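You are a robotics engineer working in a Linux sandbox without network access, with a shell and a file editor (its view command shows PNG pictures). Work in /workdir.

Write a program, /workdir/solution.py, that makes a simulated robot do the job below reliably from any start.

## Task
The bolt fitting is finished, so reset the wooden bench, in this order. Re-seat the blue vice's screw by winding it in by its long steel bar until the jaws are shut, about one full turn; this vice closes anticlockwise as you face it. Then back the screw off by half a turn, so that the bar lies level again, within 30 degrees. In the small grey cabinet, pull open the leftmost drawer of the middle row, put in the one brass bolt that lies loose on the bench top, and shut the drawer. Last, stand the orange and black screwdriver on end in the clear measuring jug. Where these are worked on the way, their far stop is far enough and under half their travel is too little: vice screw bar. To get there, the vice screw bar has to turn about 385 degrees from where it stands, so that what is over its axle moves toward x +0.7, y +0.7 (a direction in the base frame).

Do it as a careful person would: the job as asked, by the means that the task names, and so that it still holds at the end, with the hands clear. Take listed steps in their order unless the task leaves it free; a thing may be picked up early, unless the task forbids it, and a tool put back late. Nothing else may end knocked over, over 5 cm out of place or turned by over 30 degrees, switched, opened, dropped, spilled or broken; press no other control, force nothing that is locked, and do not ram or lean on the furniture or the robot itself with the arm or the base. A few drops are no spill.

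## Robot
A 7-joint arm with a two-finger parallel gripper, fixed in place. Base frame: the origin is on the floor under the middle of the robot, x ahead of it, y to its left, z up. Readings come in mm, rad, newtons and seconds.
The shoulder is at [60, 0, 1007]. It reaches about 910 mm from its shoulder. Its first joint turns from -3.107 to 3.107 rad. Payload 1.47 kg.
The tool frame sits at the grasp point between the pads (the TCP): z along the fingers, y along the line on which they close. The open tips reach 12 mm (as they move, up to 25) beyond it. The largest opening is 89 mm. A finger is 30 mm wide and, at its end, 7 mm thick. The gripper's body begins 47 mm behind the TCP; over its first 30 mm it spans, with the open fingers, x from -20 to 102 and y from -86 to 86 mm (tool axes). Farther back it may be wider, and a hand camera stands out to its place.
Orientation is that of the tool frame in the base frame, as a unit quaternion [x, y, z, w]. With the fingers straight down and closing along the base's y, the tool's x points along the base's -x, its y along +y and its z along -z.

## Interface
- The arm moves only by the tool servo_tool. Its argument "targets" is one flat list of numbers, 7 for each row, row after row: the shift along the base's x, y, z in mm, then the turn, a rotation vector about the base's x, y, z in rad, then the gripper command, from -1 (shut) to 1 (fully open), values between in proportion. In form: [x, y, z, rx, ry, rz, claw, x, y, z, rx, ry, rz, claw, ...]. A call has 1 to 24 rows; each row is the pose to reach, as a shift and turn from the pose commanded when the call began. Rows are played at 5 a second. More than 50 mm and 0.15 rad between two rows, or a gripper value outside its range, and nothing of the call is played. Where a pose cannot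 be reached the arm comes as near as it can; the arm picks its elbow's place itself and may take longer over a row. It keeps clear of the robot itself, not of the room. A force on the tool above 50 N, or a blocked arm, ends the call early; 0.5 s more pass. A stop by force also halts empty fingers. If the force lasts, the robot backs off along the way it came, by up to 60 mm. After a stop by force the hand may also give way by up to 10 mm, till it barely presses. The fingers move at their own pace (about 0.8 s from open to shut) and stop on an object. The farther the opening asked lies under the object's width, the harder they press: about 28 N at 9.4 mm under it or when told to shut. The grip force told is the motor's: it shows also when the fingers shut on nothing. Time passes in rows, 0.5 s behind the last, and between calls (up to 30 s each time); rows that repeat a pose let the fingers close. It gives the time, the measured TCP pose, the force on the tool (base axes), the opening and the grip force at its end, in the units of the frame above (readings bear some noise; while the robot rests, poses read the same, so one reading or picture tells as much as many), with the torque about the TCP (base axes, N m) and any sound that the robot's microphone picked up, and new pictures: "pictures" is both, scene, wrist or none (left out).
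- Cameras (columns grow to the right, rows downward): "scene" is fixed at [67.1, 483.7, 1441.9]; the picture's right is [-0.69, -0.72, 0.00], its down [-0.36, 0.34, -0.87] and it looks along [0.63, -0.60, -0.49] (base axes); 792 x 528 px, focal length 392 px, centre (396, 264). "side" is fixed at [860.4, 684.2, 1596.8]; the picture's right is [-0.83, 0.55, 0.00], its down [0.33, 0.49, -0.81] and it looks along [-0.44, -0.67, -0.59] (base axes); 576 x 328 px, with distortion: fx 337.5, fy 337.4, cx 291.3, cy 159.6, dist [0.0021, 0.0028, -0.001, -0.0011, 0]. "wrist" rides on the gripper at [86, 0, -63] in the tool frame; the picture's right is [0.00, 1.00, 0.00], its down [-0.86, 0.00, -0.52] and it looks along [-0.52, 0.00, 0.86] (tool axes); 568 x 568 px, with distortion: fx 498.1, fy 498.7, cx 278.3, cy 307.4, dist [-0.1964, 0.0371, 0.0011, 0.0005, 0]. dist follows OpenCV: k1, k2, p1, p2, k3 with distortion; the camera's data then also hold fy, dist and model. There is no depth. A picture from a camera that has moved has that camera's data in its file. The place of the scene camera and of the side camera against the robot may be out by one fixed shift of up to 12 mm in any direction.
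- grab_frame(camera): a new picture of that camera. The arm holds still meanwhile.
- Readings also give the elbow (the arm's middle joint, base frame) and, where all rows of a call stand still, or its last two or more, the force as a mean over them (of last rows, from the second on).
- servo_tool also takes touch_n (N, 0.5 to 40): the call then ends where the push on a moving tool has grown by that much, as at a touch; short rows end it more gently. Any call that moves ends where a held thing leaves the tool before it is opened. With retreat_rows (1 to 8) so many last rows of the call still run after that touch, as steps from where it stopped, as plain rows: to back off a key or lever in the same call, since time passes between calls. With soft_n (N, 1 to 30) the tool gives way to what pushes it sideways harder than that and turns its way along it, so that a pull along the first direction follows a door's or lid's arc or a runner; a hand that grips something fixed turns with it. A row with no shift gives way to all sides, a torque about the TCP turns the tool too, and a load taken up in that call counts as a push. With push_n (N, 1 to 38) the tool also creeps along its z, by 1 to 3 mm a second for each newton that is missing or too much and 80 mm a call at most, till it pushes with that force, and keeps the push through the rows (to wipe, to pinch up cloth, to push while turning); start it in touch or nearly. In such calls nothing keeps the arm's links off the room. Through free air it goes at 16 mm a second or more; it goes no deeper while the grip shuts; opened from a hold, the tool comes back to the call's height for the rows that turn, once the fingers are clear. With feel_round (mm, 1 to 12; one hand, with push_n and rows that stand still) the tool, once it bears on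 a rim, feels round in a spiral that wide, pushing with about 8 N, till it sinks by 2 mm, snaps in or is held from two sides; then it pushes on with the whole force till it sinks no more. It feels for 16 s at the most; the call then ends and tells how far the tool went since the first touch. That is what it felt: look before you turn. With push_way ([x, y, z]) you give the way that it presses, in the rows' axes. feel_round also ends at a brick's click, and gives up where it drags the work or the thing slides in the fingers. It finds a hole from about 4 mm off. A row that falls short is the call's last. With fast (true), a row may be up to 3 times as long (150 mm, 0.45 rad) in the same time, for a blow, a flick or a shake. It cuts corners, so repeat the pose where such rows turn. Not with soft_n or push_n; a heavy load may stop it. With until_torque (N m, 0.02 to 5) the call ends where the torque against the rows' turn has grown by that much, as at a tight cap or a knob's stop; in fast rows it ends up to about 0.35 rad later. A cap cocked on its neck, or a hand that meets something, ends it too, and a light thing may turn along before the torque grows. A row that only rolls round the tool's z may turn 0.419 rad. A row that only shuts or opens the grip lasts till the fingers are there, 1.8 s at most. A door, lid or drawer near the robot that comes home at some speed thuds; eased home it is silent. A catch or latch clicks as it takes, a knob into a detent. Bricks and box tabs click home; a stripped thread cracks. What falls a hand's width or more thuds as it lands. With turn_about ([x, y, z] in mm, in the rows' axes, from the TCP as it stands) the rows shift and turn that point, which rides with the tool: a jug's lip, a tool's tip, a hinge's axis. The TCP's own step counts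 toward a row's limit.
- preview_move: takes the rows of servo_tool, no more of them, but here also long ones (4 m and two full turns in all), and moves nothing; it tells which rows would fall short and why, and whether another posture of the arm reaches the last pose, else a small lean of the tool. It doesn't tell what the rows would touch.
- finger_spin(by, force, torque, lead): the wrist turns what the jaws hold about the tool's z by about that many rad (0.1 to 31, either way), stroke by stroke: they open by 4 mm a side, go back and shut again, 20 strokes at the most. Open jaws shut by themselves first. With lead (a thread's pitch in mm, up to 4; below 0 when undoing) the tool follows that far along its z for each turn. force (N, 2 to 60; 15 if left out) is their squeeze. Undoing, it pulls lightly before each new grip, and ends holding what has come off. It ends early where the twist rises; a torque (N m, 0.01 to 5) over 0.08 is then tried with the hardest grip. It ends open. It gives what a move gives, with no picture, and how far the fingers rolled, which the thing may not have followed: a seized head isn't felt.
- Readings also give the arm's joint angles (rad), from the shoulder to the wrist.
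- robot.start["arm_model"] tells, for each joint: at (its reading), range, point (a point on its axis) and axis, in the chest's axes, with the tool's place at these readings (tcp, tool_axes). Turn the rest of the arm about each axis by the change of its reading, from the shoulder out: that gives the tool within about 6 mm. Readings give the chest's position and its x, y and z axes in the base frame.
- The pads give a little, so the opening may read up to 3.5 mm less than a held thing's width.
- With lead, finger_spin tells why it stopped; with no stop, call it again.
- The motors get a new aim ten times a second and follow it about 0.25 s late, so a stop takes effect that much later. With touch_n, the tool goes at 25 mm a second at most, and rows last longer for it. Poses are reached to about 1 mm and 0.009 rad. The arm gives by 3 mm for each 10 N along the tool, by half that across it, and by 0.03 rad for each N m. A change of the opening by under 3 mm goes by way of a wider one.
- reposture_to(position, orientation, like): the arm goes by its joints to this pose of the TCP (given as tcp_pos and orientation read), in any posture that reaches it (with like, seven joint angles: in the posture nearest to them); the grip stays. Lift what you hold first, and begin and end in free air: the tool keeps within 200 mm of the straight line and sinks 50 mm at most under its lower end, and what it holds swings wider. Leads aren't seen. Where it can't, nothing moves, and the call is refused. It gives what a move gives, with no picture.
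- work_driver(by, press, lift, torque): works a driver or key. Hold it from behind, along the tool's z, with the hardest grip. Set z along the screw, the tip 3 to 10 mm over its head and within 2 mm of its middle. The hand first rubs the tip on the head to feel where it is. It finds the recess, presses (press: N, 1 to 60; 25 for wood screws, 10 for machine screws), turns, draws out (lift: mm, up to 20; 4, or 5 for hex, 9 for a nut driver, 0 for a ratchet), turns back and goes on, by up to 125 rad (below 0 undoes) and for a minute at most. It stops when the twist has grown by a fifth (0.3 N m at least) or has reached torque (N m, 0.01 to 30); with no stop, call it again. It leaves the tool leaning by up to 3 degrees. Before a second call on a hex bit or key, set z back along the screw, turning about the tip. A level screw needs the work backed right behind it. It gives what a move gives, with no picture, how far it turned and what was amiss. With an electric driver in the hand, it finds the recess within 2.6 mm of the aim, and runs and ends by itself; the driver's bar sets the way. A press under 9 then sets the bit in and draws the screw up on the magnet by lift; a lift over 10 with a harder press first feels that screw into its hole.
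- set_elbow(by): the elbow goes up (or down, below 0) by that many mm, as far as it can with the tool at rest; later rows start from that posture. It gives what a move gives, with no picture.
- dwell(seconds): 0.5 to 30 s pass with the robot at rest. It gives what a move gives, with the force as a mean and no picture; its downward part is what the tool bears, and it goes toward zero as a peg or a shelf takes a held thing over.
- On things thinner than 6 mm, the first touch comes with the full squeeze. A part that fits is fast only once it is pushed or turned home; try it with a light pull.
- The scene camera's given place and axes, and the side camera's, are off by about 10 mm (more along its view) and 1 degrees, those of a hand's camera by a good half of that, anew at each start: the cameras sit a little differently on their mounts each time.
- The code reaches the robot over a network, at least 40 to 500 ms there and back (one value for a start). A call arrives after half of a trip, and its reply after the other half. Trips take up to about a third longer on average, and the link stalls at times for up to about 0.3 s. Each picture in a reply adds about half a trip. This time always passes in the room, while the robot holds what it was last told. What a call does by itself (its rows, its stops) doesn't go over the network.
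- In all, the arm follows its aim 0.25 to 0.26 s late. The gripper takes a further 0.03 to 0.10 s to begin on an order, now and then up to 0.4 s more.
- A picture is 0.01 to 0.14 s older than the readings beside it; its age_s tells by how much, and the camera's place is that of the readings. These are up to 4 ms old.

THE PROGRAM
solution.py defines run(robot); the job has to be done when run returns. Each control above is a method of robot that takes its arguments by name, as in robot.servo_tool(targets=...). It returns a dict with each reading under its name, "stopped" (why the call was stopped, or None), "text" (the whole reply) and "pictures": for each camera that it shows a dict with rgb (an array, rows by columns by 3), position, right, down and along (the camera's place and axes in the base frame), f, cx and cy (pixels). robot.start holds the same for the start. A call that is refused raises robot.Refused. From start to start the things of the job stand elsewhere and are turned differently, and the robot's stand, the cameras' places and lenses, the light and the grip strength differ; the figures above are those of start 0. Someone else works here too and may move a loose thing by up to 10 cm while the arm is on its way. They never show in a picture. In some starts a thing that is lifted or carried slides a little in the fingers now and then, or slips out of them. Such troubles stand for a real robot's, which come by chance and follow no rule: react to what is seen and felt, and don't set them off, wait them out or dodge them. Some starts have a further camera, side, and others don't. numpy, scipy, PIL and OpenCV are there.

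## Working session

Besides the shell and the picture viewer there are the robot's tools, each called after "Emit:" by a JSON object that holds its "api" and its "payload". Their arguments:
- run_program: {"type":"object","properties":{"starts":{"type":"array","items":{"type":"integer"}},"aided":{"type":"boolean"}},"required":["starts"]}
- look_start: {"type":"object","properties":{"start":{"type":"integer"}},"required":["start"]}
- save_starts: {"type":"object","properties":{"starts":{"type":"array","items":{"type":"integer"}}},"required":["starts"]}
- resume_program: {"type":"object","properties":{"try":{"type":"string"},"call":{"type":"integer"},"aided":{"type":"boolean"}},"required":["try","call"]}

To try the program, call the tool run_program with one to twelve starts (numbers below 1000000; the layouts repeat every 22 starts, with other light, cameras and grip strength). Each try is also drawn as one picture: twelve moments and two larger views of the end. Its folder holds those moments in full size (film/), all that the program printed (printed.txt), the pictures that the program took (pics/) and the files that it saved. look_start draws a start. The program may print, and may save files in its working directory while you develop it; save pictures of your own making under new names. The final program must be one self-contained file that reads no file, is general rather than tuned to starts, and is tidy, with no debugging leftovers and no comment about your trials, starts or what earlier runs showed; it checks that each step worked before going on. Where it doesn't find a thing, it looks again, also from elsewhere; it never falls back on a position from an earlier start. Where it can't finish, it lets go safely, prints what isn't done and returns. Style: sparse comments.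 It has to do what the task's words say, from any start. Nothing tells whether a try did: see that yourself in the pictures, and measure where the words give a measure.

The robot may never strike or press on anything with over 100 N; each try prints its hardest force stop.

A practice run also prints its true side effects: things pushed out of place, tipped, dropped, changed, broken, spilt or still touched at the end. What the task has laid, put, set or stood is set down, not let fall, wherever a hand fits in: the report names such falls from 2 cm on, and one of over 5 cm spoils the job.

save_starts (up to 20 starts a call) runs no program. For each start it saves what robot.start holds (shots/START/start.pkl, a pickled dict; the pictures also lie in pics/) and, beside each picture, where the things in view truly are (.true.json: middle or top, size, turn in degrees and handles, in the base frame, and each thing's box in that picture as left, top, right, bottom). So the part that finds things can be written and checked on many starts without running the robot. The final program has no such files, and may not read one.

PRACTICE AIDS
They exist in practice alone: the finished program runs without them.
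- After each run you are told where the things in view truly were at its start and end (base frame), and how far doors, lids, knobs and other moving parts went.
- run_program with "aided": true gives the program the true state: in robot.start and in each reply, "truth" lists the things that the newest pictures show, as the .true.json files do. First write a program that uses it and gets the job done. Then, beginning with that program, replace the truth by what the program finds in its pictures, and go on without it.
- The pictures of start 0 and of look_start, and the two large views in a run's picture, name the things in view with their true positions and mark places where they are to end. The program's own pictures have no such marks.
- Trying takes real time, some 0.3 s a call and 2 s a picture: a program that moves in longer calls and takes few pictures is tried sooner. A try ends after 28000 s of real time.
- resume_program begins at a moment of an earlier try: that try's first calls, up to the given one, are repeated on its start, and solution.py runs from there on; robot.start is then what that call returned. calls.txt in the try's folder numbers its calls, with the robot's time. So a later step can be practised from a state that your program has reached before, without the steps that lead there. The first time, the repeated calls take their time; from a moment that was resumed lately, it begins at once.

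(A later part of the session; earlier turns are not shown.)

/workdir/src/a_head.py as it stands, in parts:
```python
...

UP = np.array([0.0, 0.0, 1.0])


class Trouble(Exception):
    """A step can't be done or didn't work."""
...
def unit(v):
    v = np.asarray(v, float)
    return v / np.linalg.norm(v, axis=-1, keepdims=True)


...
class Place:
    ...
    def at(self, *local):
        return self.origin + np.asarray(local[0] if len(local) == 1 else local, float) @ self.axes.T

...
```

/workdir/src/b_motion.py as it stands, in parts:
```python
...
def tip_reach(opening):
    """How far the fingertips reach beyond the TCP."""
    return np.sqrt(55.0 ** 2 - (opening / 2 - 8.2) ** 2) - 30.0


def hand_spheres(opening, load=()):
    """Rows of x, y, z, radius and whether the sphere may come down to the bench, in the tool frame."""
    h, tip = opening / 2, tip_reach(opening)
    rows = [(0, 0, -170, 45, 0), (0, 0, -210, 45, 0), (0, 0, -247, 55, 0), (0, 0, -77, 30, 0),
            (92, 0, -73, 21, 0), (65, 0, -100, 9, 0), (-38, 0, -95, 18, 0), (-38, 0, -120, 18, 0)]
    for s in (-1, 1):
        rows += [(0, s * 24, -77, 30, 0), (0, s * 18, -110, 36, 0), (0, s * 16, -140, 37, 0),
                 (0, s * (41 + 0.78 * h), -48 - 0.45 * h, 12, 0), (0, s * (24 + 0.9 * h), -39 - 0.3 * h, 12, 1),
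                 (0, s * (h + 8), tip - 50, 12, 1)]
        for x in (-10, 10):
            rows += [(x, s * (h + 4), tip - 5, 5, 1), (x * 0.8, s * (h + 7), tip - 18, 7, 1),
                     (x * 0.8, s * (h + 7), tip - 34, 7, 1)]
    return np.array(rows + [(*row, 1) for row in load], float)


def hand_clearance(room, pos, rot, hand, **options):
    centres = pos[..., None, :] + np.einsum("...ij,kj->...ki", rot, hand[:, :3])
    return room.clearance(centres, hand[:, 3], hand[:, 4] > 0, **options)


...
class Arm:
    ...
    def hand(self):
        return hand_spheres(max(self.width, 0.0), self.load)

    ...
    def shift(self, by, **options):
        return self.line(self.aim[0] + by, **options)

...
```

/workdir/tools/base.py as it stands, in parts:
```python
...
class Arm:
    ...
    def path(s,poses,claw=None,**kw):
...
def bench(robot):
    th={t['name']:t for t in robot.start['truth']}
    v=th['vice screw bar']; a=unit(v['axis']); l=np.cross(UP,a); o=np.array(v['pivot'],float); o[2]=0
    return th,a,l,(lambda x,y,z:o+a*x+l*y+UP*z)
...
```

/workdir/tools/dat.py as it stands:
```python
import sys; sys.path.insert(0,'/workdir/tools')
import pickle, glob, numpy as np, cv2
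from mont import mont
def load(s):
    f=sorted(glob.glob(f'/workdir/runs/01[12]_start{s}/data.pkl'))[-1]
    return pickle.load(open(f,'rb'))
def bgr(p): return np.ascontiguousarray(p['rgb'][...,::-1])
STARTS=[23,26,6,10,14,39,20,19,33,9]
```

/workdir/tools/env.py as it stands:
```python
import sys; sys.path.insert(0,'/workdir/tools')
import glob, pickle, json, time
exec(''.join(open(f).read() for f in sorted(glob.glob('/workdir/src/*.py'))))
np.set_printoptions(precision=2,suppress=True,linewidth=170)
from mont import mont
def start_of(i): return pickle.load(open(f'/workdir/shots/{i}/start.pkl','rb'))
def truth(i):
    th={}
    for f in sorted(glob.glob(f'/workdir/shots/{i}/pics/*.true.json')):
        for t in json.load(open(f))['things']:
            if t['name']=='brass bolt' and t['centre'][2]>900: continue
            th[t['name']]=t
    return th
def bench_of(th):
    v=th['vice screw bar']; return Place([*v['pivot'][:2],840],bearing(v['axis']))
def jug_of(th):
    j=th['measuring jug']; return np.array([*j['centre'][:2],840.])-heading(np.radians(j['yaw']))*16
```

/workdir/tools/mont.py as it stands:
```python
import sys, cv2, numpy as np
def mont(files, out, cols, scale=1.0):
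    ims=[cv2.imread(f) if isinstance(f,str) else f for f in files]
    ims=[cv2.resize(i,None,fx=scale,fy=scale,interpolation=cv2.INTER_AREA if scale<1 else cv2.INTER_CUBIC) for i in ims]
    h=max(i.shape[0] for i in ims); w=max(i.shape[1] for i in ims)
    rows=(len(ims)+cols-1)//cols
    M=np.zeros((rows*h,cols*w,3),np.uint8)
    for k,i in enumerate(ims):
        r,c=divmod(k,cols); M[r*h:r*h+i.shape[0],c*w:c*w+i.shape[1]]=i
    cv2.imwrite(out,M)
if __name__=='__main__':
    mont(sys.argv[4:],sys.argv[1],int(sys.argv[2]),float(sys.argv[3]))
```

View /workdir/view/m1.png

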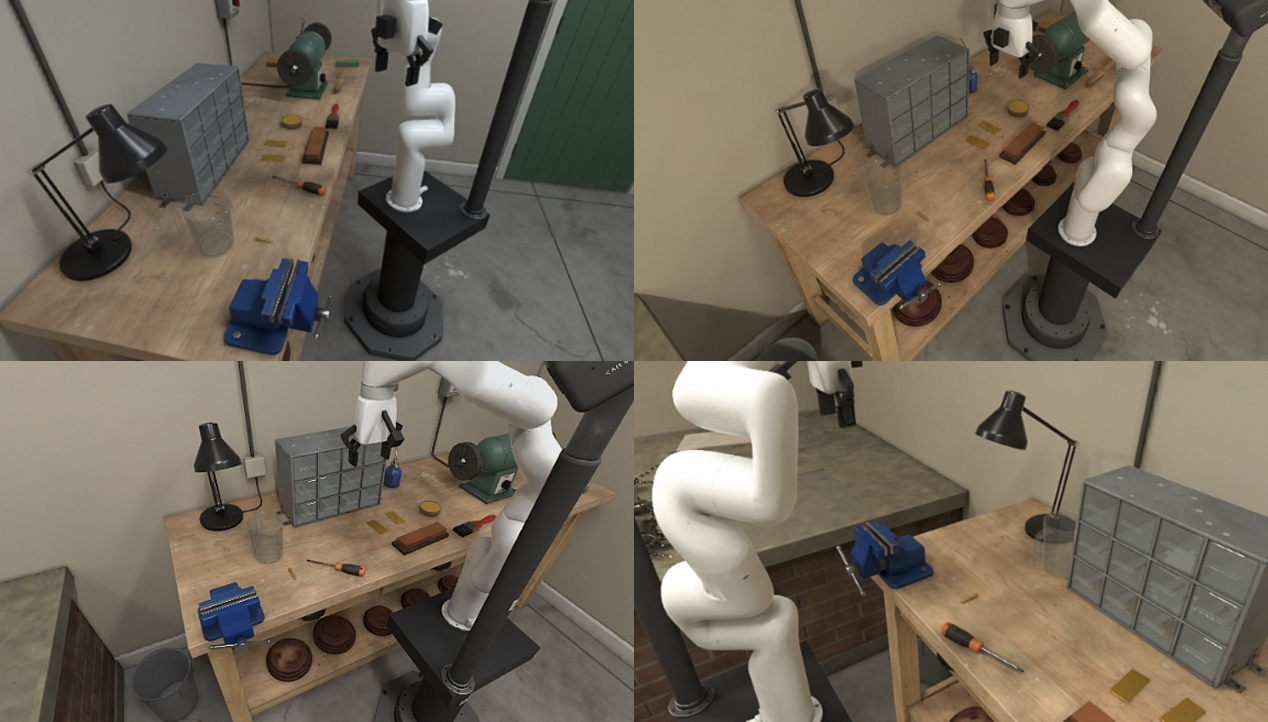

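```bash
cd /workdir; python -c "
exec(open('tools/env.py').read())
R=[]
for i in range(40):
    s=start_of(i); p=s['pictures']['wrist']; rot=Rotation.from_quat(s['orientation']).as_matrix()
    R.append([*p['rgb'].shape[:2],p['f'],p.get('fy',0),p['cx'],p['cy'],*p.get('dist',[0]*5)[:2],*((np.array(p['position'])-s['tcp_pos'])@rot),*(np.array(p['along'])@rot),p.get('age_s',0)])
R=np.array(R); print(R.min(0)); print(R.max(0)); print(p.keys(), p.get('model'))
"; cat shots/0/pics/000_wrist.true.json | python -c "
import json,sys
d=json.load(sys.stdin); print(d.keys())
for t in d['things'][:3]: print(t)"; python - <<'E'
import sys; sys.path.insert(0,'/workdir/tools')
from dat import *
th,log,sp=load(26)
for k,v in th.items():
    if any(w in k for w in ('vice','jug','screwdriver','bolt','middle left')): print(v)
E
```

```text
[568.   568.   498.1  498.7  278.3  307.4   -0.2    0.04  85.3   -0.8  -64.1   -0.52  -0.     0.85   0.02]
[568.   568.   498.1  498.7  278.3  307.4   -0.2    0.04  87.     0.87 -63.3   -0.52   0.     0.86   0.14]
dict_keys(['position', 'right', 'down', 'along', 'f', 'cx', 'cy', 'fy', 'dist', 'model', 'age_s', 'rgb']) radial
dict_keys(['time_s', 'things'])
{'name': 'vice screw bar', 'centre': [602.0, 303.0, 886.0], 'handles': [[601.0, 305.0, 886.0]], 'moves': 'turns', 'axis': [0.71, -0.71, 0.0], 'pivot': [613.0, 292.0, 886.0], 'now': 385.0, 'shut_open': [0.0, 200.0], 'box': [378, 327, 464, 429]}
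{'name': 'middle left small parts cabinet drawer', 'centre': [706.0, -330.0, 977.0], 'handles': [[647.0, -272.0, 994.0]], 'moves': 'slides', 'axis': [-0.71, 0.71, 0.0], 'now': 0.0, 'shut_open': [0.0, 125.0], 'box': [-51, 422, 3, 511]}
{'name': 'brass bolt', 'centre': [597.0, -3.0, 844.0], 'size': [49.0, 10.0, 11.0], 'yaw': -45.0, 'tilt': 3, 'foot_top_z': [837.0, 851.0], 'box': [168, 344, 196, 371]}
{'name': 'vice screw bar', 'centre': [673.0, 303.0, 886.0], 'handles': [[671.0, 305.0, 886.0]], 'moves': 'turns', 'axis': [0.71, -0.71, 0.0], 'pivot': [684.0, 292.0, 886.0], 'now': 385.0, 'shut_open': [0.0, 200.0]}
{'name': 'middle left small parts cabinet drawer', 'centre': [777.0, -330.0, 977.0], 'handles': [[718.0, -272.0, 994.0]], 'moves': 'slides', 'axis': [-0.71, 0.71, 0.0], 'now': 0.0, 'shut_open': [0.0, 125.0]}
{'name': 'brass bolt', 'centre': [668.0, -3.0, 844.0], 'size': [49.0, 10.0, 11.0], 'yaw': -45.0, 'tilt': 3, 'foot_top_z': [837.0, 851.0]}
{'name': 'middle left small parts cabinet drawer inside', 'top': [778.0, -331.0, 949.0], 'size': [83.0, 145.0], 'yaw': -135.0}
{'name': 'cross screwdriver', 'centre': [661.0, -148.0, 855.0], 'size': [204.0, 34.0, 31.0], 'yaw': -75.0, 'tilt': 0, 'foot_top_z': [840.0, 871.0], 'handles': [[646.0, -93.0, 855.0]]}
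{'name': 'measuring jug', 'centre': [795.0, -74.0, 912.0], 'size': [173.0, 120.0, 145.0], 'yaw': -45.0, 'tilt': 0, 'foot_top_z': [840.0, 985.0], 'handles': [[852.0, -130.0, 920.0]]}
```

```bash
cd /workdir; cat > src/c_camera.py <<'E'


# ---------------------------------------------------------------- pictures

class Mount:
    """What the pictures tell about the hand camera itself: its true seat, and how it renders the bench's wood."""

    def __init__(self):
        self.shift, self.twist = np.zeros(3), np.eye(3)
        self.wood = np.log([160.0, 130.0, 103.0])


class View:
    """An undistorted picture from the hand camera, with the hand and what it holds masked out."""
    SIZE, FOCAL = 640, 480.0
    MIDDLE = (SIZE - 1) / 2

    def __init__(self, picture, mount, pos, rot, hand):
        self.mount, self.given_eye = mount, np.array(picture["position"], float)
        self.given_axes = np.column_stack([picture[k] for k in ("right", "down", "along")])
        lens = [[picture["f"], 0, picture["cx"]], [0, picture.get("fy", picture["f"]), picture["cy"]], [0, 0, 1]]
        ideal = [[self.FOCAL, 0, self.MIDDLE], [0, self.FOCAL, self.MIDDLE], [0, 0, 1]]
        maps = cv2.initUndistortRectifyMap(np.array(lens, float), np.array(picture.get("dist", np.zeros(5)), float), None,
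                                           np.array(ideal), (self.SIZE, self.SIZE), cv2.CV_32FC1)
        rgb = np.ascontiguousarray(picture["rgb"], np.uint8)
        self.rgb = cv2.remap(rgb, *maps, cv2.INTER_CUBIC, borderMode=cv2.BORDER_REPLICATE)
        self.inside = cv2.erode(cv2.remap(np.ones(rgb.shape[:2], np.uint8), *maps, cv2.INTER_NEAREST), np.ones((5, 5)))
        self.valid = self.inside.copy()
        low = hand[hand[:, 4] > 0]
        centres = pos + low[:, :3] @ rot.T
        for pixel, depth, radius in zip(self.project(centres), self.depth(centres), low[:, 3]):
            if depth > 30:
                cv2.circle(self.valid, np.int32(pixel), int(self.FOCAL * (radius + 6) / depth), 0, -1)
        self.made = {}

    @property
    def eye(self):
        return self.given_eye + self.given_axes @ self.mount.shift

    @property
    def axes(self):
        return self.given_axes @ self.mount.twist

    def depth(self, points):
        return (points - self.eye) @ self.axes[:, 2]

    def project(self, points):
        d = (points - self.eye) @ self.axes
        return np.clip(self.MIDDLE + self.FOCAL * d[..., :2] / np.maximum(d[..., 2:], 1.0), -2e4, 2e4)

    def sights(self, pixels):
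        flat = (np.asarray(pixels, float) - self.MIDDLE) / self.FOCAL
        return unit(np.concatenate([flat, np.ones_like(flat[..., :1])], -1))

    def on_level(self, pixels, z):
        rays = self.sights(pixels) @ self.axes.T
        return self.eye + rays * (z - self.eye[2]) / np.minimum(rays[..., 2:], -1e-3)

    def feature(self, make):
        if make not in self.made:
            self.made[make] = np.float32(make(self))
        return self.made[make]

    def sample(self, image, points):
        """The image at these points of the room; NaN where the picture doesn't show them."""
        pixels = np.float32(self.project(points)).reshape(-1, 2)
        rows = np.resize(pixels, (len(pixels) // 1000 + 1, 1000, 2))
        values, seen = (cv2.remap(i, rows, None, cv2.INTER_LINEAR) for i in (image, self.valid))
        values = np.float32(values).reshape(seen.size, *image.shape[2:])
        values[seen.ravel() == 0] = np.nan
        return values[:len(pixels)].reshape(points.shape[:-1] + image.shape[2:])


def closest_approach(eye_a, ray_a, eye_b, ray_b):
    """Where pairs of rays meet, and by what angle they miss each other."""
    normal = np.cross(ray_a, ray_b)
    size, span = np.linalg.norm(normal, axis=-1) + 1e-9, eye_b - eye_a
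    far_a, far_b = ((np.cross(span, r) * normal).sum(-1) / size ** 2 for r in (ray_b, ray_a))
    points = (eye_a + ray_a * far_a[:, None] + eye_b + ray_b * far_b[:, None]) / 2
    return points, (span * normal).sum(-1) / size / np.hypot(far_a, far_b), np.minimum(far_a, far_b)


def keypoints(view):
    grey = cv2.cvtColor(view.rgb, cv2.COLOR_RGB2GRAY)
    found, marks = cv2.SIFT_create(900, contrastThreshold=0.012).detectAndCompute(grey, view.valid)
    if not found:
        return np.zeros((0, 130))
    return np.hstack([[k.pt for k in found], np.sqrt(marks / marks.sum(axis=1, keepdims=True))])


def calibrate(views):
    """Finds the camera's seat from what several views share; gives the shared points and their colours."""
    mount, sides = views[0].mount, ([], [])
    for a, b in combinations(views, 2):
        ka, kb = a.feature(keypoints), b.feature(keypoints)
        if min(len(ka), len(kb)) < 2 or np.linalg.norm(a.eye - b.eye) < 60:
            continue
        pairs = [(m.queryIdx, m.trainIdx) for m, n in cv2.BFMatcher().knnMatch(ka[:, 2:], kb[:, 2:], 2)
                 if m.distance < 0.8 * n.distance]
        for side, view, keys, index in zip(sides, (a, b), (ka, kb), zip(*pairs)):
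            side += [(*view.given_eye, *view.given_axes.ravel(), *view.sights(p), *view.rgb[int(p[1]), int(p[0])])
                     for p in keys[list(index), :2]]
    if len(sides[0]) < 30:
        raise Trouble("the pictures have too little in common to measure with")
    sides = np.array(sides)

    def meet(x, keep=slice(None)):
        eye, axes, sight = sides[:, keep, :3], sides[:, keep, 3:12].reshape(2, -1, 3, 3), sides[:, keep, 12:15]
        eye = eye + axes @ x[:3]
        ray = np.einsum("snij,snj->sni", axes, sight @ Rotation.from_rotvec(x[3:] / 500).as_matrix().T)
        return closest_approach(eye[0], ray[0], eye[1], ray[1])

    x = np.r_[mount.shift, 500 * Rotation.from_matrix(mount.twist).as_rotvec()]
    for gate, scale in ((25, 3.0), (5, 1.0), (2, 0.5)):
        points, miss, far = meet(x)
        keep = (np.abs(miss) * View.FOCAL < gate) & (far > 150) & (far < 1800)
        x = least_squares(lambda x: np.r_[meet(x, keep)[1] * View.FOCAL, 0.06 * x], x, loss="cauchy", f_scale=scale).x
    mount.shift, mount.twist = x[:3], Rotation.from_rotvec(x[3:] / 500).as_matrix()
    return meet(x, keep)[0], sides[0, keep, 15:]
E
cat >> tools/env.py <<'E'
STARTS=[23,26,6,10,14,39,20,19,33,9]
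def load(s):
    f=sorted(glob.glob(f'/workdir/runs/01[12]_start{s}/data.pkl'))[-1]
    th,log,sp=pickle.load(open(f,'rb')); m=Mount(); V={}
    for tag,pic,p,R,w,tr in log: V.setdefault(tag,[]).append(View(pic,m,p,R,hand_spheres(w)))
    return th,V,m
def bgr(v): return np.ascontiguousarray(v.rgb[...,::-1])
E
python -c "
exec(open('tools/env.py').read())
for s in STARTS+[1]:
    th,V,m=load(s); t=time.time()
    for vs in (V['ring1'],V['ring1']+V['ring2'],sum(V.values(),[])):
        P,C=calibrate(vs); z=P[:,2]; z=z[abs(z-840)<12]
        print(s,len(vs),len(P),len(z),np.median(z).round(1),m.shift.round(1),np.degrees(Rotation.from_matrix(m.twist).as_rotvec()),round(time.time()-t,1))
"
```

```text
23 5 206 175 841.7 [ 0.8 -6.9 -0.8] [-0.42  1.01  0.96] 1.4
23 9 1480 1066 840.2 [-5.9 -4.7  2.1] [-0.53  0.57  0.11] 3.6
23 17 2876 2194 840.5 [-6.  -3.9  1.7] [-0.46  0.59  0.12] 9.4
26 4 122 0 nan [ -3.1 -54.  490.9] [-0.09  0.04  0.28] 1.1
26 8 1788 878 842.9 [ -6.8  -0.2 -11. ] [ 0.18 -0.08 -0.2 ] 3.3
26 16 3781 2403 841.9 [-4.9 -2.1 -9.5] [ 0.04 -0.22 -0.09] 8.6
6 5 248 149 840.8 [ 9.5 -2.6  0.5] [-0.11 -0.    1.05] 1.3
6 9 1905 1086 841.7 [2.6 1.7 3.2] [-0.15 -0.42  0.19] 3.6
6 17 3601 2324 841.0 [2.7 1.4 3.4] [-0.17 -0.43  0.19] 9.4
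10 5 212 87 830.0 [ 56.1 -10.3  -0.1] [-0.28  3.73  6.77] 1.2
10 9 1710 1088 842.6 [-1.1  0.3  2. ] [-0.36  0.37  0.01] 2.9
10 17 3611 2722 841.4 [ 0.  -1.1  2.3] [-0.46  0.28  0.01] 7.2
14 4 136 81 836.9 [-2.1  2.   2.6] [ 0.19 -0.66 -0.37] 1.0
14 7 1474 837 840.4 [ 2.9 -2.2 -0.2] [ 0.08 -0.3   0.29] 2.1
14 15 3426 2345 840.8 [ 2.6 -1.9 -1.1] [ 0.1  -0.28  0.28] 6.0
39 5 249 95 833.0 [ 7.1 -5.3  6.1] [0.42 0.12 0.04] 1.1
39 9 1599 888 839.8 [ 5.7 -1.6  4.5] [ 0.38  0.11 -0.05] 3.0
39 17 3184 2179 840.6 [ 6.1 -1.7  3.8] [ 0.38  0.07 -0.05] 7.1
20 5 178 1 851.1 [-4.1  2.2  1.4] [ 0.34 -0.63  0.04] 1.0
20 8 1191 766 841.8 [-1.4  5.2 14.9] [ 0.43 -0.42  0.41] 2.1
20 16 2976 2239 840.9 [-0.7  5.3 15.7] [ 0.45 -0.48  0.41] 5.6
19 4 80 0 nan [-2.6 20.3  0.6] [ 0.43 -0.71 -0.65] 0.8
19 8 1611 938 839.7 [-0.9  0.9  4.4] [ 0.38 -0.6  -0.47] 2.2
19 16 3048 2144 840.7 [-0.6  1.1  2.6] [ 0.41 -0.61 -0.43] 5.9
33 4 177 9 836.8 [ -1.7  42.  105.8] [-0.25 -0.04  0.18] 0.8
33 8 1829 1063 841.5 [-1.9 -2.3 -3.9] [-0.53 -0.03  0.06] 2.6
33 16 3683 2534 840.4 [-2.  -2.8 -2.8] [-0.57 -0.03  0.07] 6.9
9 5 207 0 nan [  6.8  -0.2 -39.6] [ 0.03 -0.62  0.54] 1.2
9 9 1701 987 840.4 [ 3.7  1.2 -1.2] [ 0.08 -0.84  0.1 ] 3.1
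9 17 3409 2296 840.5 [ 4.5  1.1 -1.8] [ 0.08 -0.89  0.12] 7.5
1 5 121 74 836.9 [2.4 4.4 0.4] [ 0.35  0.12 -0.28] 1.1
1 9 1495 987 840.2 [ 3.9  2.7 -2.4] [ 0.33  0.21 -0.12] 2.7
1 17 2837 2005 840.7 [ 3.5  1.5 -3.2] [ 0.24  0.24 -0.1 ] 7.9
numpy/_core/fromnumeric.py:3860: RuntimeWarning: Mean of empty slice.
  return _methods._mean(a, axis=axis, dtype=dtype,
numpy/_core/_methods.py:144: RuntimeWarning: invalid value encountered in scalar divide
  ret = ret.dtype.type(ret / rcount)
```

```bash
cd /workdir; python - <<'E'
import re
s=open('src/c_camera.py').read()
i=s.index('def calibrate(views)')
s=s[:i]+'''class Matches:
    """Points that two of the views share."""

    def __init__(self, views):
        self.mount, sides = views[0].mount, ([], [])
        for a, b in combinations(views, 2):
            ka, kb = a.feature(keypoints), b.feature(keypoints)
            if min(len(ka), len(kb)) < 2 or np.linalg.norm(a.eye - b.eye) < 60:
                continue
            pairs = [(m.queryIdx, m.trainIdx) for m, n in cv2.BFMatcher().knnMatch(ka[:, 2:], kb[:, 2:], 2)
                     if m.distance < 0.8 * n.distance]
            for side, view, keys, index in zip(sides, (a, b), (ka, kb), zip(*pairs)):
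                side += [(*view.given_eye, *view.given_axes.ravel(), *view.sights(p), *view.rgb[int(p[1]), int(p[0])])
                         for p in keys[list(index), :2]]
        if len(sides[0]) < 20:
            raise Trouble("the pictures have too little in common to measure with")
        self.sides = np.array(sides)
        self.seat = np.r_[self.mount.shift, 500 * Rotation.from_matrix(self.mount.twist).as_rotvec()]

    def rays(self, seat):
        axes = self.sides[..., 3:12].reshape(2, -1, 3, 3)
        sights = self.sides[..., 12:15] @ Rotation.from_rotvec(seat[3:6] / 500).as_matrix().T
        return self.sides[..., :3] + axes @ seat[:3], np.einsum("snij,snj->sni", axes, sights)

    def meet(self, seat):
        """Where the pairs of rays meet, and by how many pixels they miss each other."""
        eye, ray = self.rays(seat)
        normal, span = np.cross(*ray), eye[1] - eye[0]
        size = np.linalg.norm(normal, axis=-1) + 1e-9
        far = (np.cross(span, ray[::-1]) * normal).sum(-1) / size ** 2
        miss = View.FOCAL * (span * normal).sum(-1) / size / np.hypot(*far)
        return (eye + ray * far[..., None]).mean(axis=0), np.where((far > 150).all(axis=0), miss, 99.0)

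    def bench_height(self, gate, spread):
        """The level at which most warm-coloured points lie; their colour is taken as that of the wood."""
        points, miss = self.meet(self.seat)
        colour = np.log(self.sides[0, :, 15:] + 4)
        warm = (np.abs(miss) < gate) & (colour[:, 0] - colour[:, 2] > 0.15) & (points[:, 2] > 600)
        if warm.sum() < 8:
            raise Trouble("the bench top isn't seen")
        z = points[warm, 2]
        level = np.abs(z - z[np.argmax(np.exp(-((z[:, None] - z[::3]) / spread) ** 2).sum(axis=1))]) < 2 * spread
        return float(np.median(z[level]))

    def calibrate(self):
        """Finds the camera's true seat and the bench's height."""
        def fit(errors, x, scales):
            for scale in scales:
                weights = 1 / np.sqrt(1 + (errors(x) / scale) ** 2) / np.sqrt(1 + (errors(x) / (3 * scale)) ** 2)
                x = least_squares(lambda x: np.r_[errors(x) * weights / scale, 0.2 * x[:6]], x).x
            return x

        def apart_on_bench(x):
            eye, ray = self.rays(x)
            far = (x[6] - eye[..., 2]) / np.minimum(ray[..., 2], -0.05)
            spots = eye + ray * far[..., None]
            return (View.FOCAL * (spots[0] - spots[1])[:, :2] / np.hypot(*far)[:, None]).ravel()

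        self.seat = fit(lambda x: self.meet(x)[1], self.seat, (6, 3, 2, 1, 0.6, 0.5))
        x = fit(lambda x: np.r_[self.meet(x)[1], apart_on_bench(x)], np.r_[self.seat, self.bench_height(2, 3)], [0.6] * 3)
        self.mount.shift, self.mount.twist = x[:3], Rotation.from_rotvec(x[3:6] / 500).as_matrix()
        return float(x[6])
'''
i=s.index('def closest_approach'); j=s.index('def keypoints')
s=s[:i]+s[j:]
s=s.replace('''lie; their colour is taken as that of the wood."""''','''lie."""')'''[:-2])
open('src/c_camera.py','w').write(s)
E
python -c "
exec(open('tools/env.py').read())
for s in STARTS+[1]:
    th,V,m=load(s); t=time.time(); o=[s, round(Matches(V['ring1']).bench_height(15,15))]
    for vs in (V['ring1']+V['ring2'],sum(V.values(),[])):
        z=Matches(vs).calibrate()
        o+=[round(z,1),m.shift.round(1),np.degrees(Rotation.from_matrix(m.twist).as_rotvec()),round(time.time()-t,1)]
    print(*o)
    pickle.dump((m.shift,m.twist,z),open(f'view/cal{s}.pkl','wb'))
"
```

```text
23 842 840.3 [-5.9 -4.1  2.1] [-0.48  0.57  0.11] 4.0 840.4 [-6.  -3.8  1.7] [-0.45  0.58  0.12] 10.8
26 829 845.9 [ -5.4  -1.6 -12.5] [ 0.08 -0.15 -0.17] 3.6 841.8 [-4.8 -2.8 -9.3] [-0.01 -0.21 -0.08] 11.9
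6 843 842.5 [1.7 1.  2.1] [-0.2  -0.34  0.19] 4.6 841.0 [2.3 1.1 3.3] [-0.19 -0.4   0.18] 34.6
10 843 842.0 [-0.9  0.5  2.7] [-0.34  0.36  0.02] 3.8 841.1 [ 0.1 -1.   2.3] [-0.45  0.27  0.01] 11.1
14 842 841.7 [ 2.8 -2.4 -1.3] [ 0.06 -0.3   0.28] 3.1 840.6 [ 2.6 -2.  -0.9] [ 0.09 -0.27  0.28] 9.5
39 853 840.5 [ 5.7 -1.7  4. ] [ 0.37  0.11 -0.05] 4.0 840.9 [ 6.1 -1.6  3.6] [ 0.38  0.07 -0.04] 10.8
20 867 842.0 [-1.4  5.3 15.6] [ 0.44 -0.42  0.41] 3.3 840.9 [-0.6  5.2 15.8] [ 0.44 -0.48  0.42] 11.3
19 849 840.6 [-1.   0.7  3.3] [ 0.37 -0.58 -0.47] 3.0 840.5 [-0.5  1.1  2.7] [ 0.41 -0.62 -0.42] 8.5
33 832 841.6 [-1.9 -2.3 -3.7] [-0.53 -0.02  0.05] 3.3 840.7 [-2.  -2.7 -3.2] [-0.57 -0.02  0.06] 9.4
9 838 841.0 [ 3.8  1.2 -1.5] [ 0.08 -0.83  0.11] 3.8 840.4 [ 4.7  1.2 -1.9] [ 0.09 -0.89  0.13] 10.1
1 838 840.4 [ 4.1  2.9 -2.4] [ 0.35  0.19 -0.12] 3.7 840.9 [ 3.5  1.6 -3.3] [ 0.25  0.23 -0.1 ] 12.4
```

```bash
cd /workdir; cat >> src/c_camera.py <<'E'


def ortho(views, make, place, xs, ys, z=0.0):
    """A feature of each view on a level grid in the place's frame: views by xs by ys."""
    points = place.at(np.stack(np.broadcast_arrays(xs[:, None], ys[None, :], z), -1))
    return np.array([view.sample(view.feature(make), points) for view in views])


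def tone(view):
    """Redness, yellowness and lightness, as logarithms and against the bench's wood."""
    r, g, b = np.moveaxis(np.log(cv2.GaussianBlur(np.float32(view.rgb), (0, 0), 0.7) + 6) - view.mount.wood, -1, 0)
    return np.dstack([r - g, g - b, (r + g + b) / 3])
E
cat >> tools/env.py <<'E'
def loadc(s):
    th,V,m=load(s); m.shift,m.twist,z=pickle.load(open(f'/workdir/view/cal{s}.pkl','rb')); B=bench_of(th)
    P=B.at(np.stack(np.broadcast_arrays(np.arange(80,420,10.)[:,None],np.arange(-600,-100,10.)[None],0.),-1))
    m.wood=np.log(np.nanmedian(np.array([v.sample(np.float32(v.rgb),P) for v in V['ring2']]).reshape(-1,3),axis=0)+6)
    return th,V,m,B
E
python -c "
exec(open('tools/env.py').read())
ims=[]
for s in STARTS+[1]:
    th,V,m,B=loadc(s); vs=V['ring2']+V['ring1']
    def st(P): 
        x=np.array([v.sample(v.feature(tone),np.array(P,float)) for v in vs]).reshape(-1,3); return np.nanmedian(x,0)
    sd=th['cross screwdriver']; c=np.array(sd['centre']); d=unit(c-sd['handles'][0])
    print(s,np.exp(m.wood).round(),'cabface',st([B.at(432,l,z) for l in range(-700,-330,13) for z in range(20,280,13)]),'top',st([B.at(500,l,294) for l in range(-700,-330,13)]),'wall',st([B.at(760,l,z) for l in range(-300,0,13) for z in (200,300)]),'vice',st([B.at(20,0,60)]),'bolt',st([th['brass bolt']['centre'] if 'brass bolt' in th else B.at(197,-219,4)]),'or',st([c-d*92,c-d*8]),'bk',st([c-d*50]),'jug',st([jug_of(th)+UP*60]))
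    if s in (26,20):
        for v in V['ring2'][1:3]:
            t=v.feature(tone); 
            ims+=[bgr(v)*v.valid[...,None],cv2.applyColorMap(np.uint8(np.clip(128+t[...,0]*400,0,255)),cv2.COLORMAP_JET),cv2.applyColorMap(np.uint8(np.clip(128+t[...,1]*300,0,255)),cv2.COLORMAP_JET)]
mont(ims,'view/m1.png',3,0.6)
" 2>&1 | grep -v Warn
```

```text
23 [166. 151. 121.] cabface [-0.19 -0.2  -0.23] top [-0.18 -0.23 -0.16] wall [-0.11 -0.12  0.13] vice [-0.56 -0.82 -0.97] bolt [ 0.06  0.37 -0.09] or [ 0.34  0.24 -0.26] bk [-0.12 -0.16 -0.91] jug [-0.09 -0.08 -0.24]
26 [150. 132. 115.] cabface [-0.19 -0.2  -0.24] top [-0.19 -0.23 -0.17] wall [-0.12 -0.11  0.09] vice [-0.61 -0.85 -0.9 ] bolt [ 0.08  0.35 -0.28] or [ 0.32  0.21 -0.17] bk [-0.13 -0.16 -0.91] jug [-0.04 -0.04 -0.19]
6 [223. 188. 156.] cabface [-0.18 -0.19 -0.22] top [-0.18 -0.22 -0.18] wall [-0.11 -0.11  0.07] vice [-0.56 -0.83 -0.85] bolt [ 0.07  0.36 -0.21] or [ 0.22  0.1  -0.05] bk [-0.13 -0.16 -0.64] jug [-0.02 -0.04 -0.21]
10 [170. 150. 129.] cabface [-0.18 -0.19 -0.12] top [-0.18 -0.22 -0.15] wall [-0.1  -0.1   0.16] vice [-0.45 -0.74 -0.49] bolt [0.06 0.38 0.01] or [ 0.3   0.19 -0.05] bk [-0.12 -0.15 -0.65] jug [-0.01 -0.02 -0.13]
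14 [223. 190. 157.] cabface [-0.18 -0.19 -0.18] top [-0.17 -0.21 -0.23] wall [-0.1  -0.11  0.04] vice [-0.43 -0.71 -0.5 ] bolt [ 0.01  0.35 -0.06] or [ 0.26  0.12 -0.48] bk [-0.11 -0.15 -0.93] jug [-0.01 -0.02 -0.19]
39 [174. 154. 129.] cabface [-0.18 -0.18 -0.2 ] top [-0.17 -0.21 -0.13] wall [-0.1  -0.1   0.12] vice [-0.43 -0.69 -0.44] bolt [-0.01  0.28  0.06] or [ 0.33  0.26 -0.28] bk [-0.11 -0.12 -0.94] jug [-0.02 -0.02 -0.12]
20 [207. 173. 136.] cabface [-0.18 -0.19 -0.26] top [-0.17 -0.22 -0.19] wall [-0.11 -0.11  0.05] vice [-0.51 -0.8  -0.84] bolt [-0.03  0.29  0.01] or [ 0.25  0.15 -0.09] bk [-0.12 -0.15 -0.74] jug [-0.02 -0.03 -0.18]
19 [191. 166. 139.] cabface [-0.18 -0.19 -0.2 ] top [-0.17 -0.22 -0.16] wall [-0.1  -0.11  0.09] vice [-0.43 -0.72 -0.48] bolt [0.04 0.36 0.08] or [ 0.33  0.24 -0.18] bk [-0.13 -0.16 -0.82] jug [-0.01 -0.02 -0.13]
33 [172. 144. 105.] cabface [-0.18 -0.2  -0.23] top [-0.17 -0.23 -0.18] wall [-0.11 -0.12  0.07] vice [-0.57 -0.86 -0.81] bolt [ 0.05  0.37 -0.19] or [ 0.31  0.2  -0.16] bk [-0.12 -0.17 -0.87] jug [-0.02 -0.04 -0.18]
9 [187. 161. 131.] cabface [-0.18 -0.2  -0.28] top [-0.17 -0.23 -0.21] wall [-0.11 -0.12  0.  ] vice [-0.57 -0.83 -0.73] bolt [ 0.04  0.34 -0.05] or [ 0.3   0.17 -0.18] bk [-0.12 -0.19 -0.81] jug [-0.01 -0.03 -0.2 ]
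1 [197. 159. 119.] cabface [-0.18 -0.19 -0.24] top [-0.17 -0.22 -0.17] wall [-0.11 -0.12  0.02] vice [-0.64 -0.84 -0.85] bolt [ 0.07  0.38 -0.23] or [ 0.3   0.18 -0.13] bk [-0.12 -0.16 -0.85] jug [-0.09 -0.09 -0.26]
```

View /workdir/view/m1.png

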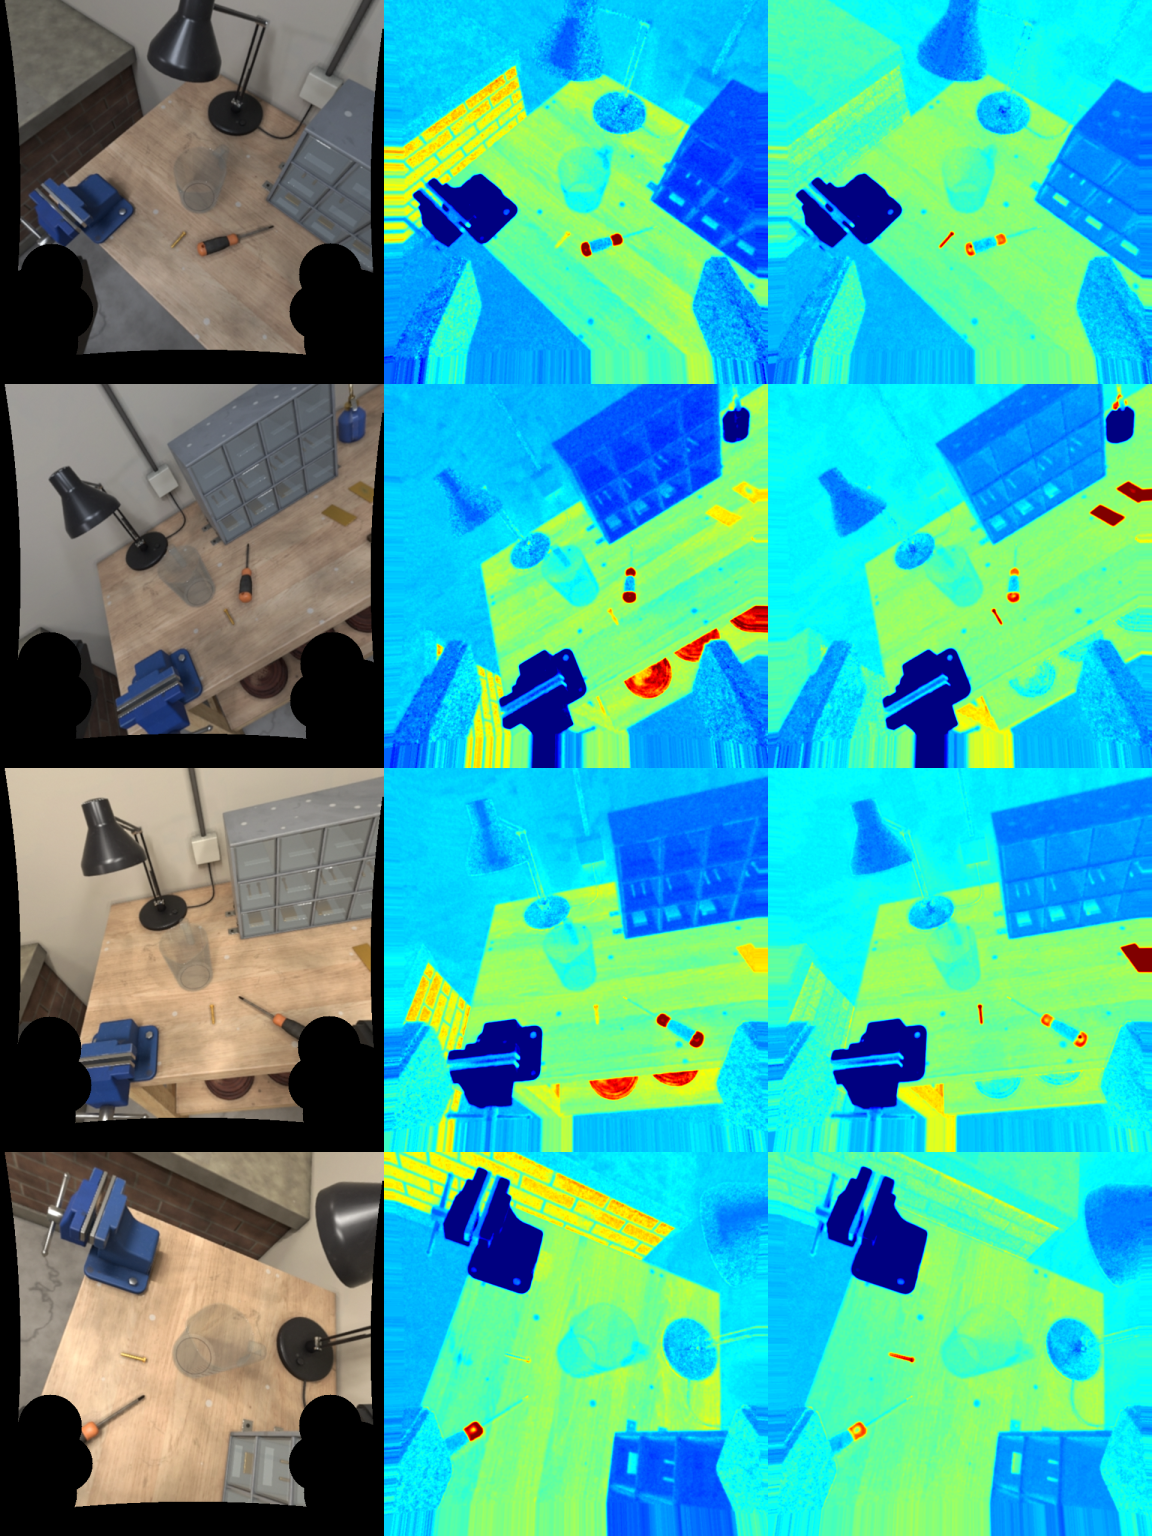

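```bash
cd /workdir; cat > /tmp/t1.py <<'E'
exec(open('/workdir/tools/env.py').read())
def blue(v):
    t=v.feature(tone); return np.clip((-(t[...,0]+t[...,1])-0.6)/0.3,0,1)
xs,ys,zs=np.arange(-20,220,2.),np.arange(-100,101,2.),np.arange(-20,120,2.)
G=np.stack(np.meshgrid(xs,ys,zs,indexing='ij'),-1)
S=np.zeros(G.shape[:3]); N=S.copy()
for s in (26,20,1,39,14):
    th,V,m,B=loadc(s)
    for v in V['ring2']+V['vice']+V['ring1'][:2]:
        b=cv2.morphologyEx(v.feature(blue),cv2.MORPH_CLOSE,np.ones((5,5)))
        x=v.sample(b,B.at(G)); S+=np.nan_to_num(x); N+=~np.isnan(x)
H=S/np.maximum(N,1)
def show(im,t):
    im=cv2.resize(np.uint8(np.clip((im.T[::-1]-.7)/.3,0,1)*255),None,fx=3,fy=3,interpolation=0); im=cv2.cvtColor(im,8); im[:,::30]=(0,120,0); im[::-30]=(0,120,0); cv2.putText(im,t,(2,14),0,.5,(0,255,255)); return im
ims=[show(H[:,:,np.searchsorted(zs,z)],f'z{z}') for z in (4,24,46,70,84,96)]+[show(H[:,np.searchsorted(ys,y)],f'y{y}') for y in (0,30,60)]
mont(ims,'/workdir/view/m1.png',3,1)
E
python /tmp/t1.py
```

```text
(no output)
```

View /workdir/view/m1.png

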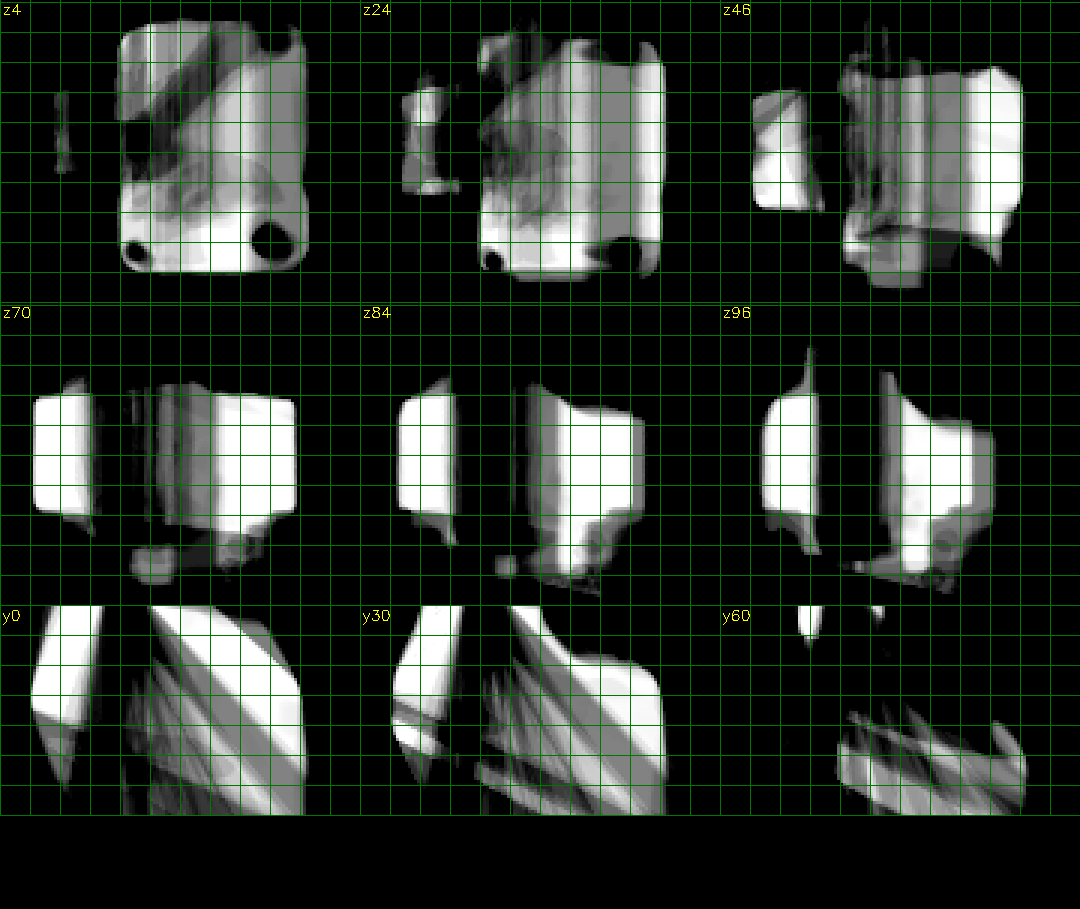

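```bash
cd /workdir; python - <<'E'
s=open('src/c_camera.py').read()
old=s[s.index("        low = hand[hand[:, 4] > 0]"):s.index("        self.made = {}")]
new='''        for part in parts:
            centres = pos + part[:, :3] @ rot.T
            radii = self.FOCAL * (part[:, 3] + 7) / np.maximum(self.depth(centres), 45)
            outline = self.project(centres)[:, None] + radii[:, None, None] * CIRCLE[:, :2]
            cv2.fillConvexPoly(self.valid, cv2.convexHull(np.int32(outline).reshape(-1, 2)), 0)
'''
s=s.replace(old,new).replace("pos, rot, hand):","pos, rot, parts):")
s+='''

def corners(low, high):
    return np.array(list(product(*zip(low, high))), float)


def cover(view, image, solids):
    """The image's sum over what these convex solids cover; each is its corners and its paint, from 0 to 1."""
    points = np.concatenate([points for points, _ in solids])
    if view.depth(points).min() < 40:
        return 0.0
    pixels = view.project(points)
    (x0, y0), (x1, y1) = np.clip([pixels.min(axis=0) - 2, pixels.max(axis=0) + 3], 0, View.SIZE).astype(int)
    if x0 == x1 or y0 == y1:
        return 0.0
    canvas, pixels = np.zeros((y1 - y0, x1 - x0), np.uint8), np.int32((pixels - [x0, y0]) * 16)
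    for points, paint in solids:
        cv2.fillConvexPoly(canvas, cv2.convexHull(pixels[:len(points)]), 255 * paint, cv2.LINE_AA, 4)
        pixels = pixels[len(points):]
    return float(np.vdot(np.float32(canvas), image[y0:y1, x0:x1])) / 255


def climb(score, start, steps, precision=0.03):
    """The parameters near start that score best, and that score."""
    start, steps = np.array(start, float), np.array(steps, float)
    simplex = np.vstack([np.zeros(len(start)), np.eye(len(start))])
    best = minimize(lambda x: -score(start + x * steps), simplex[0], method="Nelder-Mead",
                    options=dict(initial_simplex=simplex, xatol=precision, fatol=np.inf, maxfev=120 * len(start)))
    return start + best.x * steps, -best.fun
'''
open('src/c_camera.py','w').write(s)
s=open('src/a_head.py').read()
s=s.replace("UP = np.array([0.0, 0.0, 1.0])\n","UP = np.array([0.0, 0.0, 1.0])\nCIRCLE = np.array([(np.cos(a), np.sin(a), 0.0) for a in np.radians(np.arange(0, 360, 15))])\n")
open('src/a_head.py','w').write(s)
s=open('tools/env.py').read()
s=s.replace("View(pic,m,p,R,hand_spheres(w))","View(pic,m,p,R,fingers(w))")
open('tools/env.py','w').write(s)
s=open('src/b_motion.py').read()
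old=s[s.index("def hand_spheres"):s.index("def hand_clearance")]
new='''def fingers(opening):
    """Each finger as spheres in the tool frame: x, y, z, radius."""
    h, tip = opening / 2, tip_reach(opening)
    rows = [(0, 24 + 0.9 * h, -39 - 0.3 * h, 12), (0, h + 8, tip - 50, 12)]
    for x in (-10, 10):
        rows += [(x, h + 4, tip - 5, 5), (x * 0.8, h + 7, tip - 18, 7), (x * 0.8, h + 7, tip - 34, 7)]
    return [np.array(rows) * [1, side, 1, 1] for side in (-1, 1)]


def hand_spheres(opening, load=()):
    """The hand and its load as spheres; a fifth number tells whether the sphere may come down to the bench."""
    rows = [(0, 0, -170, 45, 0), (0, 0, -210, 45, 0), (0, 0, -247, 55, 0), (0, 0, -77, 30, 0),
            (92, 0, -73, 21, 0), (65, 0, -100, 9, 0), (-38, 0, -95, 18, 0), (-38, 0, -120, 18, 0)]
    for s in (-1, 1):
        rows += [(0, s * 24, -77, 30, 0), (0, s * 18, -110, 36, 0), (0, s * 16, -140, 37, 0),
                 (0, s * (41 + 0.39 * opening), -48 - 0.225 * opening, 12, 0)]
    return np.array(rows + [(*row, 1) for part in (*fingers(opening), load) for row in part], float)


'''
open('src/b_motion.py','w').write(s.replace(old,new))
E
cat > /tmp/t2.py <<'E'
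exec(open('/workdir/tools/env.py').read())
def blue(v):
    t=v.feature(tone); return np.clip((-(t[...,0]+t[...,1])-0.75)/0.15,-1,1)*v.valid
D=[]
for s in (26,20,1,39):
    th,V,m,B=loadc(s); D+=[(v,B) for v in V['ring2']+V['vice']+V['ring1'][:2]]
# a0 a1 w z0 z1
X=np.array([[0,45,38,15,100],[38,85,75,90,120],[60,184,82,0,12],[70,176,42,0,80],[70,110,42,0,105]],float)
def solids(X,B): return [(B.at(corners((a0,-w,z0),(a1,w,z1))),1) for a0,a1,w,z0,z1 in X]
def blue2(v): return cv2.morphologyEx(v.feature(blue),cv2.MORPH_CLOSE,cv2.getStructuringElement(2,(2*int(13*480/np.linalg.norm(v.eye-v.B.at(50,0,100)))+1,)*2))*v.valid
for v,B in D: v.B=B
f=lambda X: sum(cover(v,v.feature(blue2),solids(X,B)) for v,B in D)
best=f(X)
for step in (6,3,3,1.5,1.5,.7):
    for i in np.ndindex(X.shape):
        for sg in (1,-1):
            for k in range(5):
                Y=X.copy(); Y[i]+=sg*step; sc=f(Y)
                if sc>best+3: best,X=sc,Y
                else: break
print(X.round(),best)
ims=[]
for v,B in [D[i] for i in (1,3,4,5,12,13,20,21)]:
    im=bgr(v)
    for P,_ in solids(X,B): cv2.polylines(im,[cv2.convexHull(np.int32(v.project(P)*16))],True,(0,255,255),1,cv2.LINE_AA,4)
    c=v.project(B.at(60,0,60)); sc=np.linalg.norm(v.eye-B.at(60,0,60))/400
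    ims.append(cv2.warpAffine(im,np.float32([[sc,0,160-c[0]*sc],[0,sc,160-c[1]*sc]]),(320,320)))
mont(ims,'/workdir/view/m1.png',4,1)
E
time python /tmp/t2.py
```

```text
[[  4.  57.  35.  33.  93.]
 [ 32.  90.  69. 100. 124.]
 [ 58. 182.  81.   4.  14.]
 [ 58. 175.  38.   6.  70.]
 [ 60. 103.  43.   6. 120.]] 479265.3843137255
real	0m10.487s
user	0m11.061s
sys	0m0.487s
```

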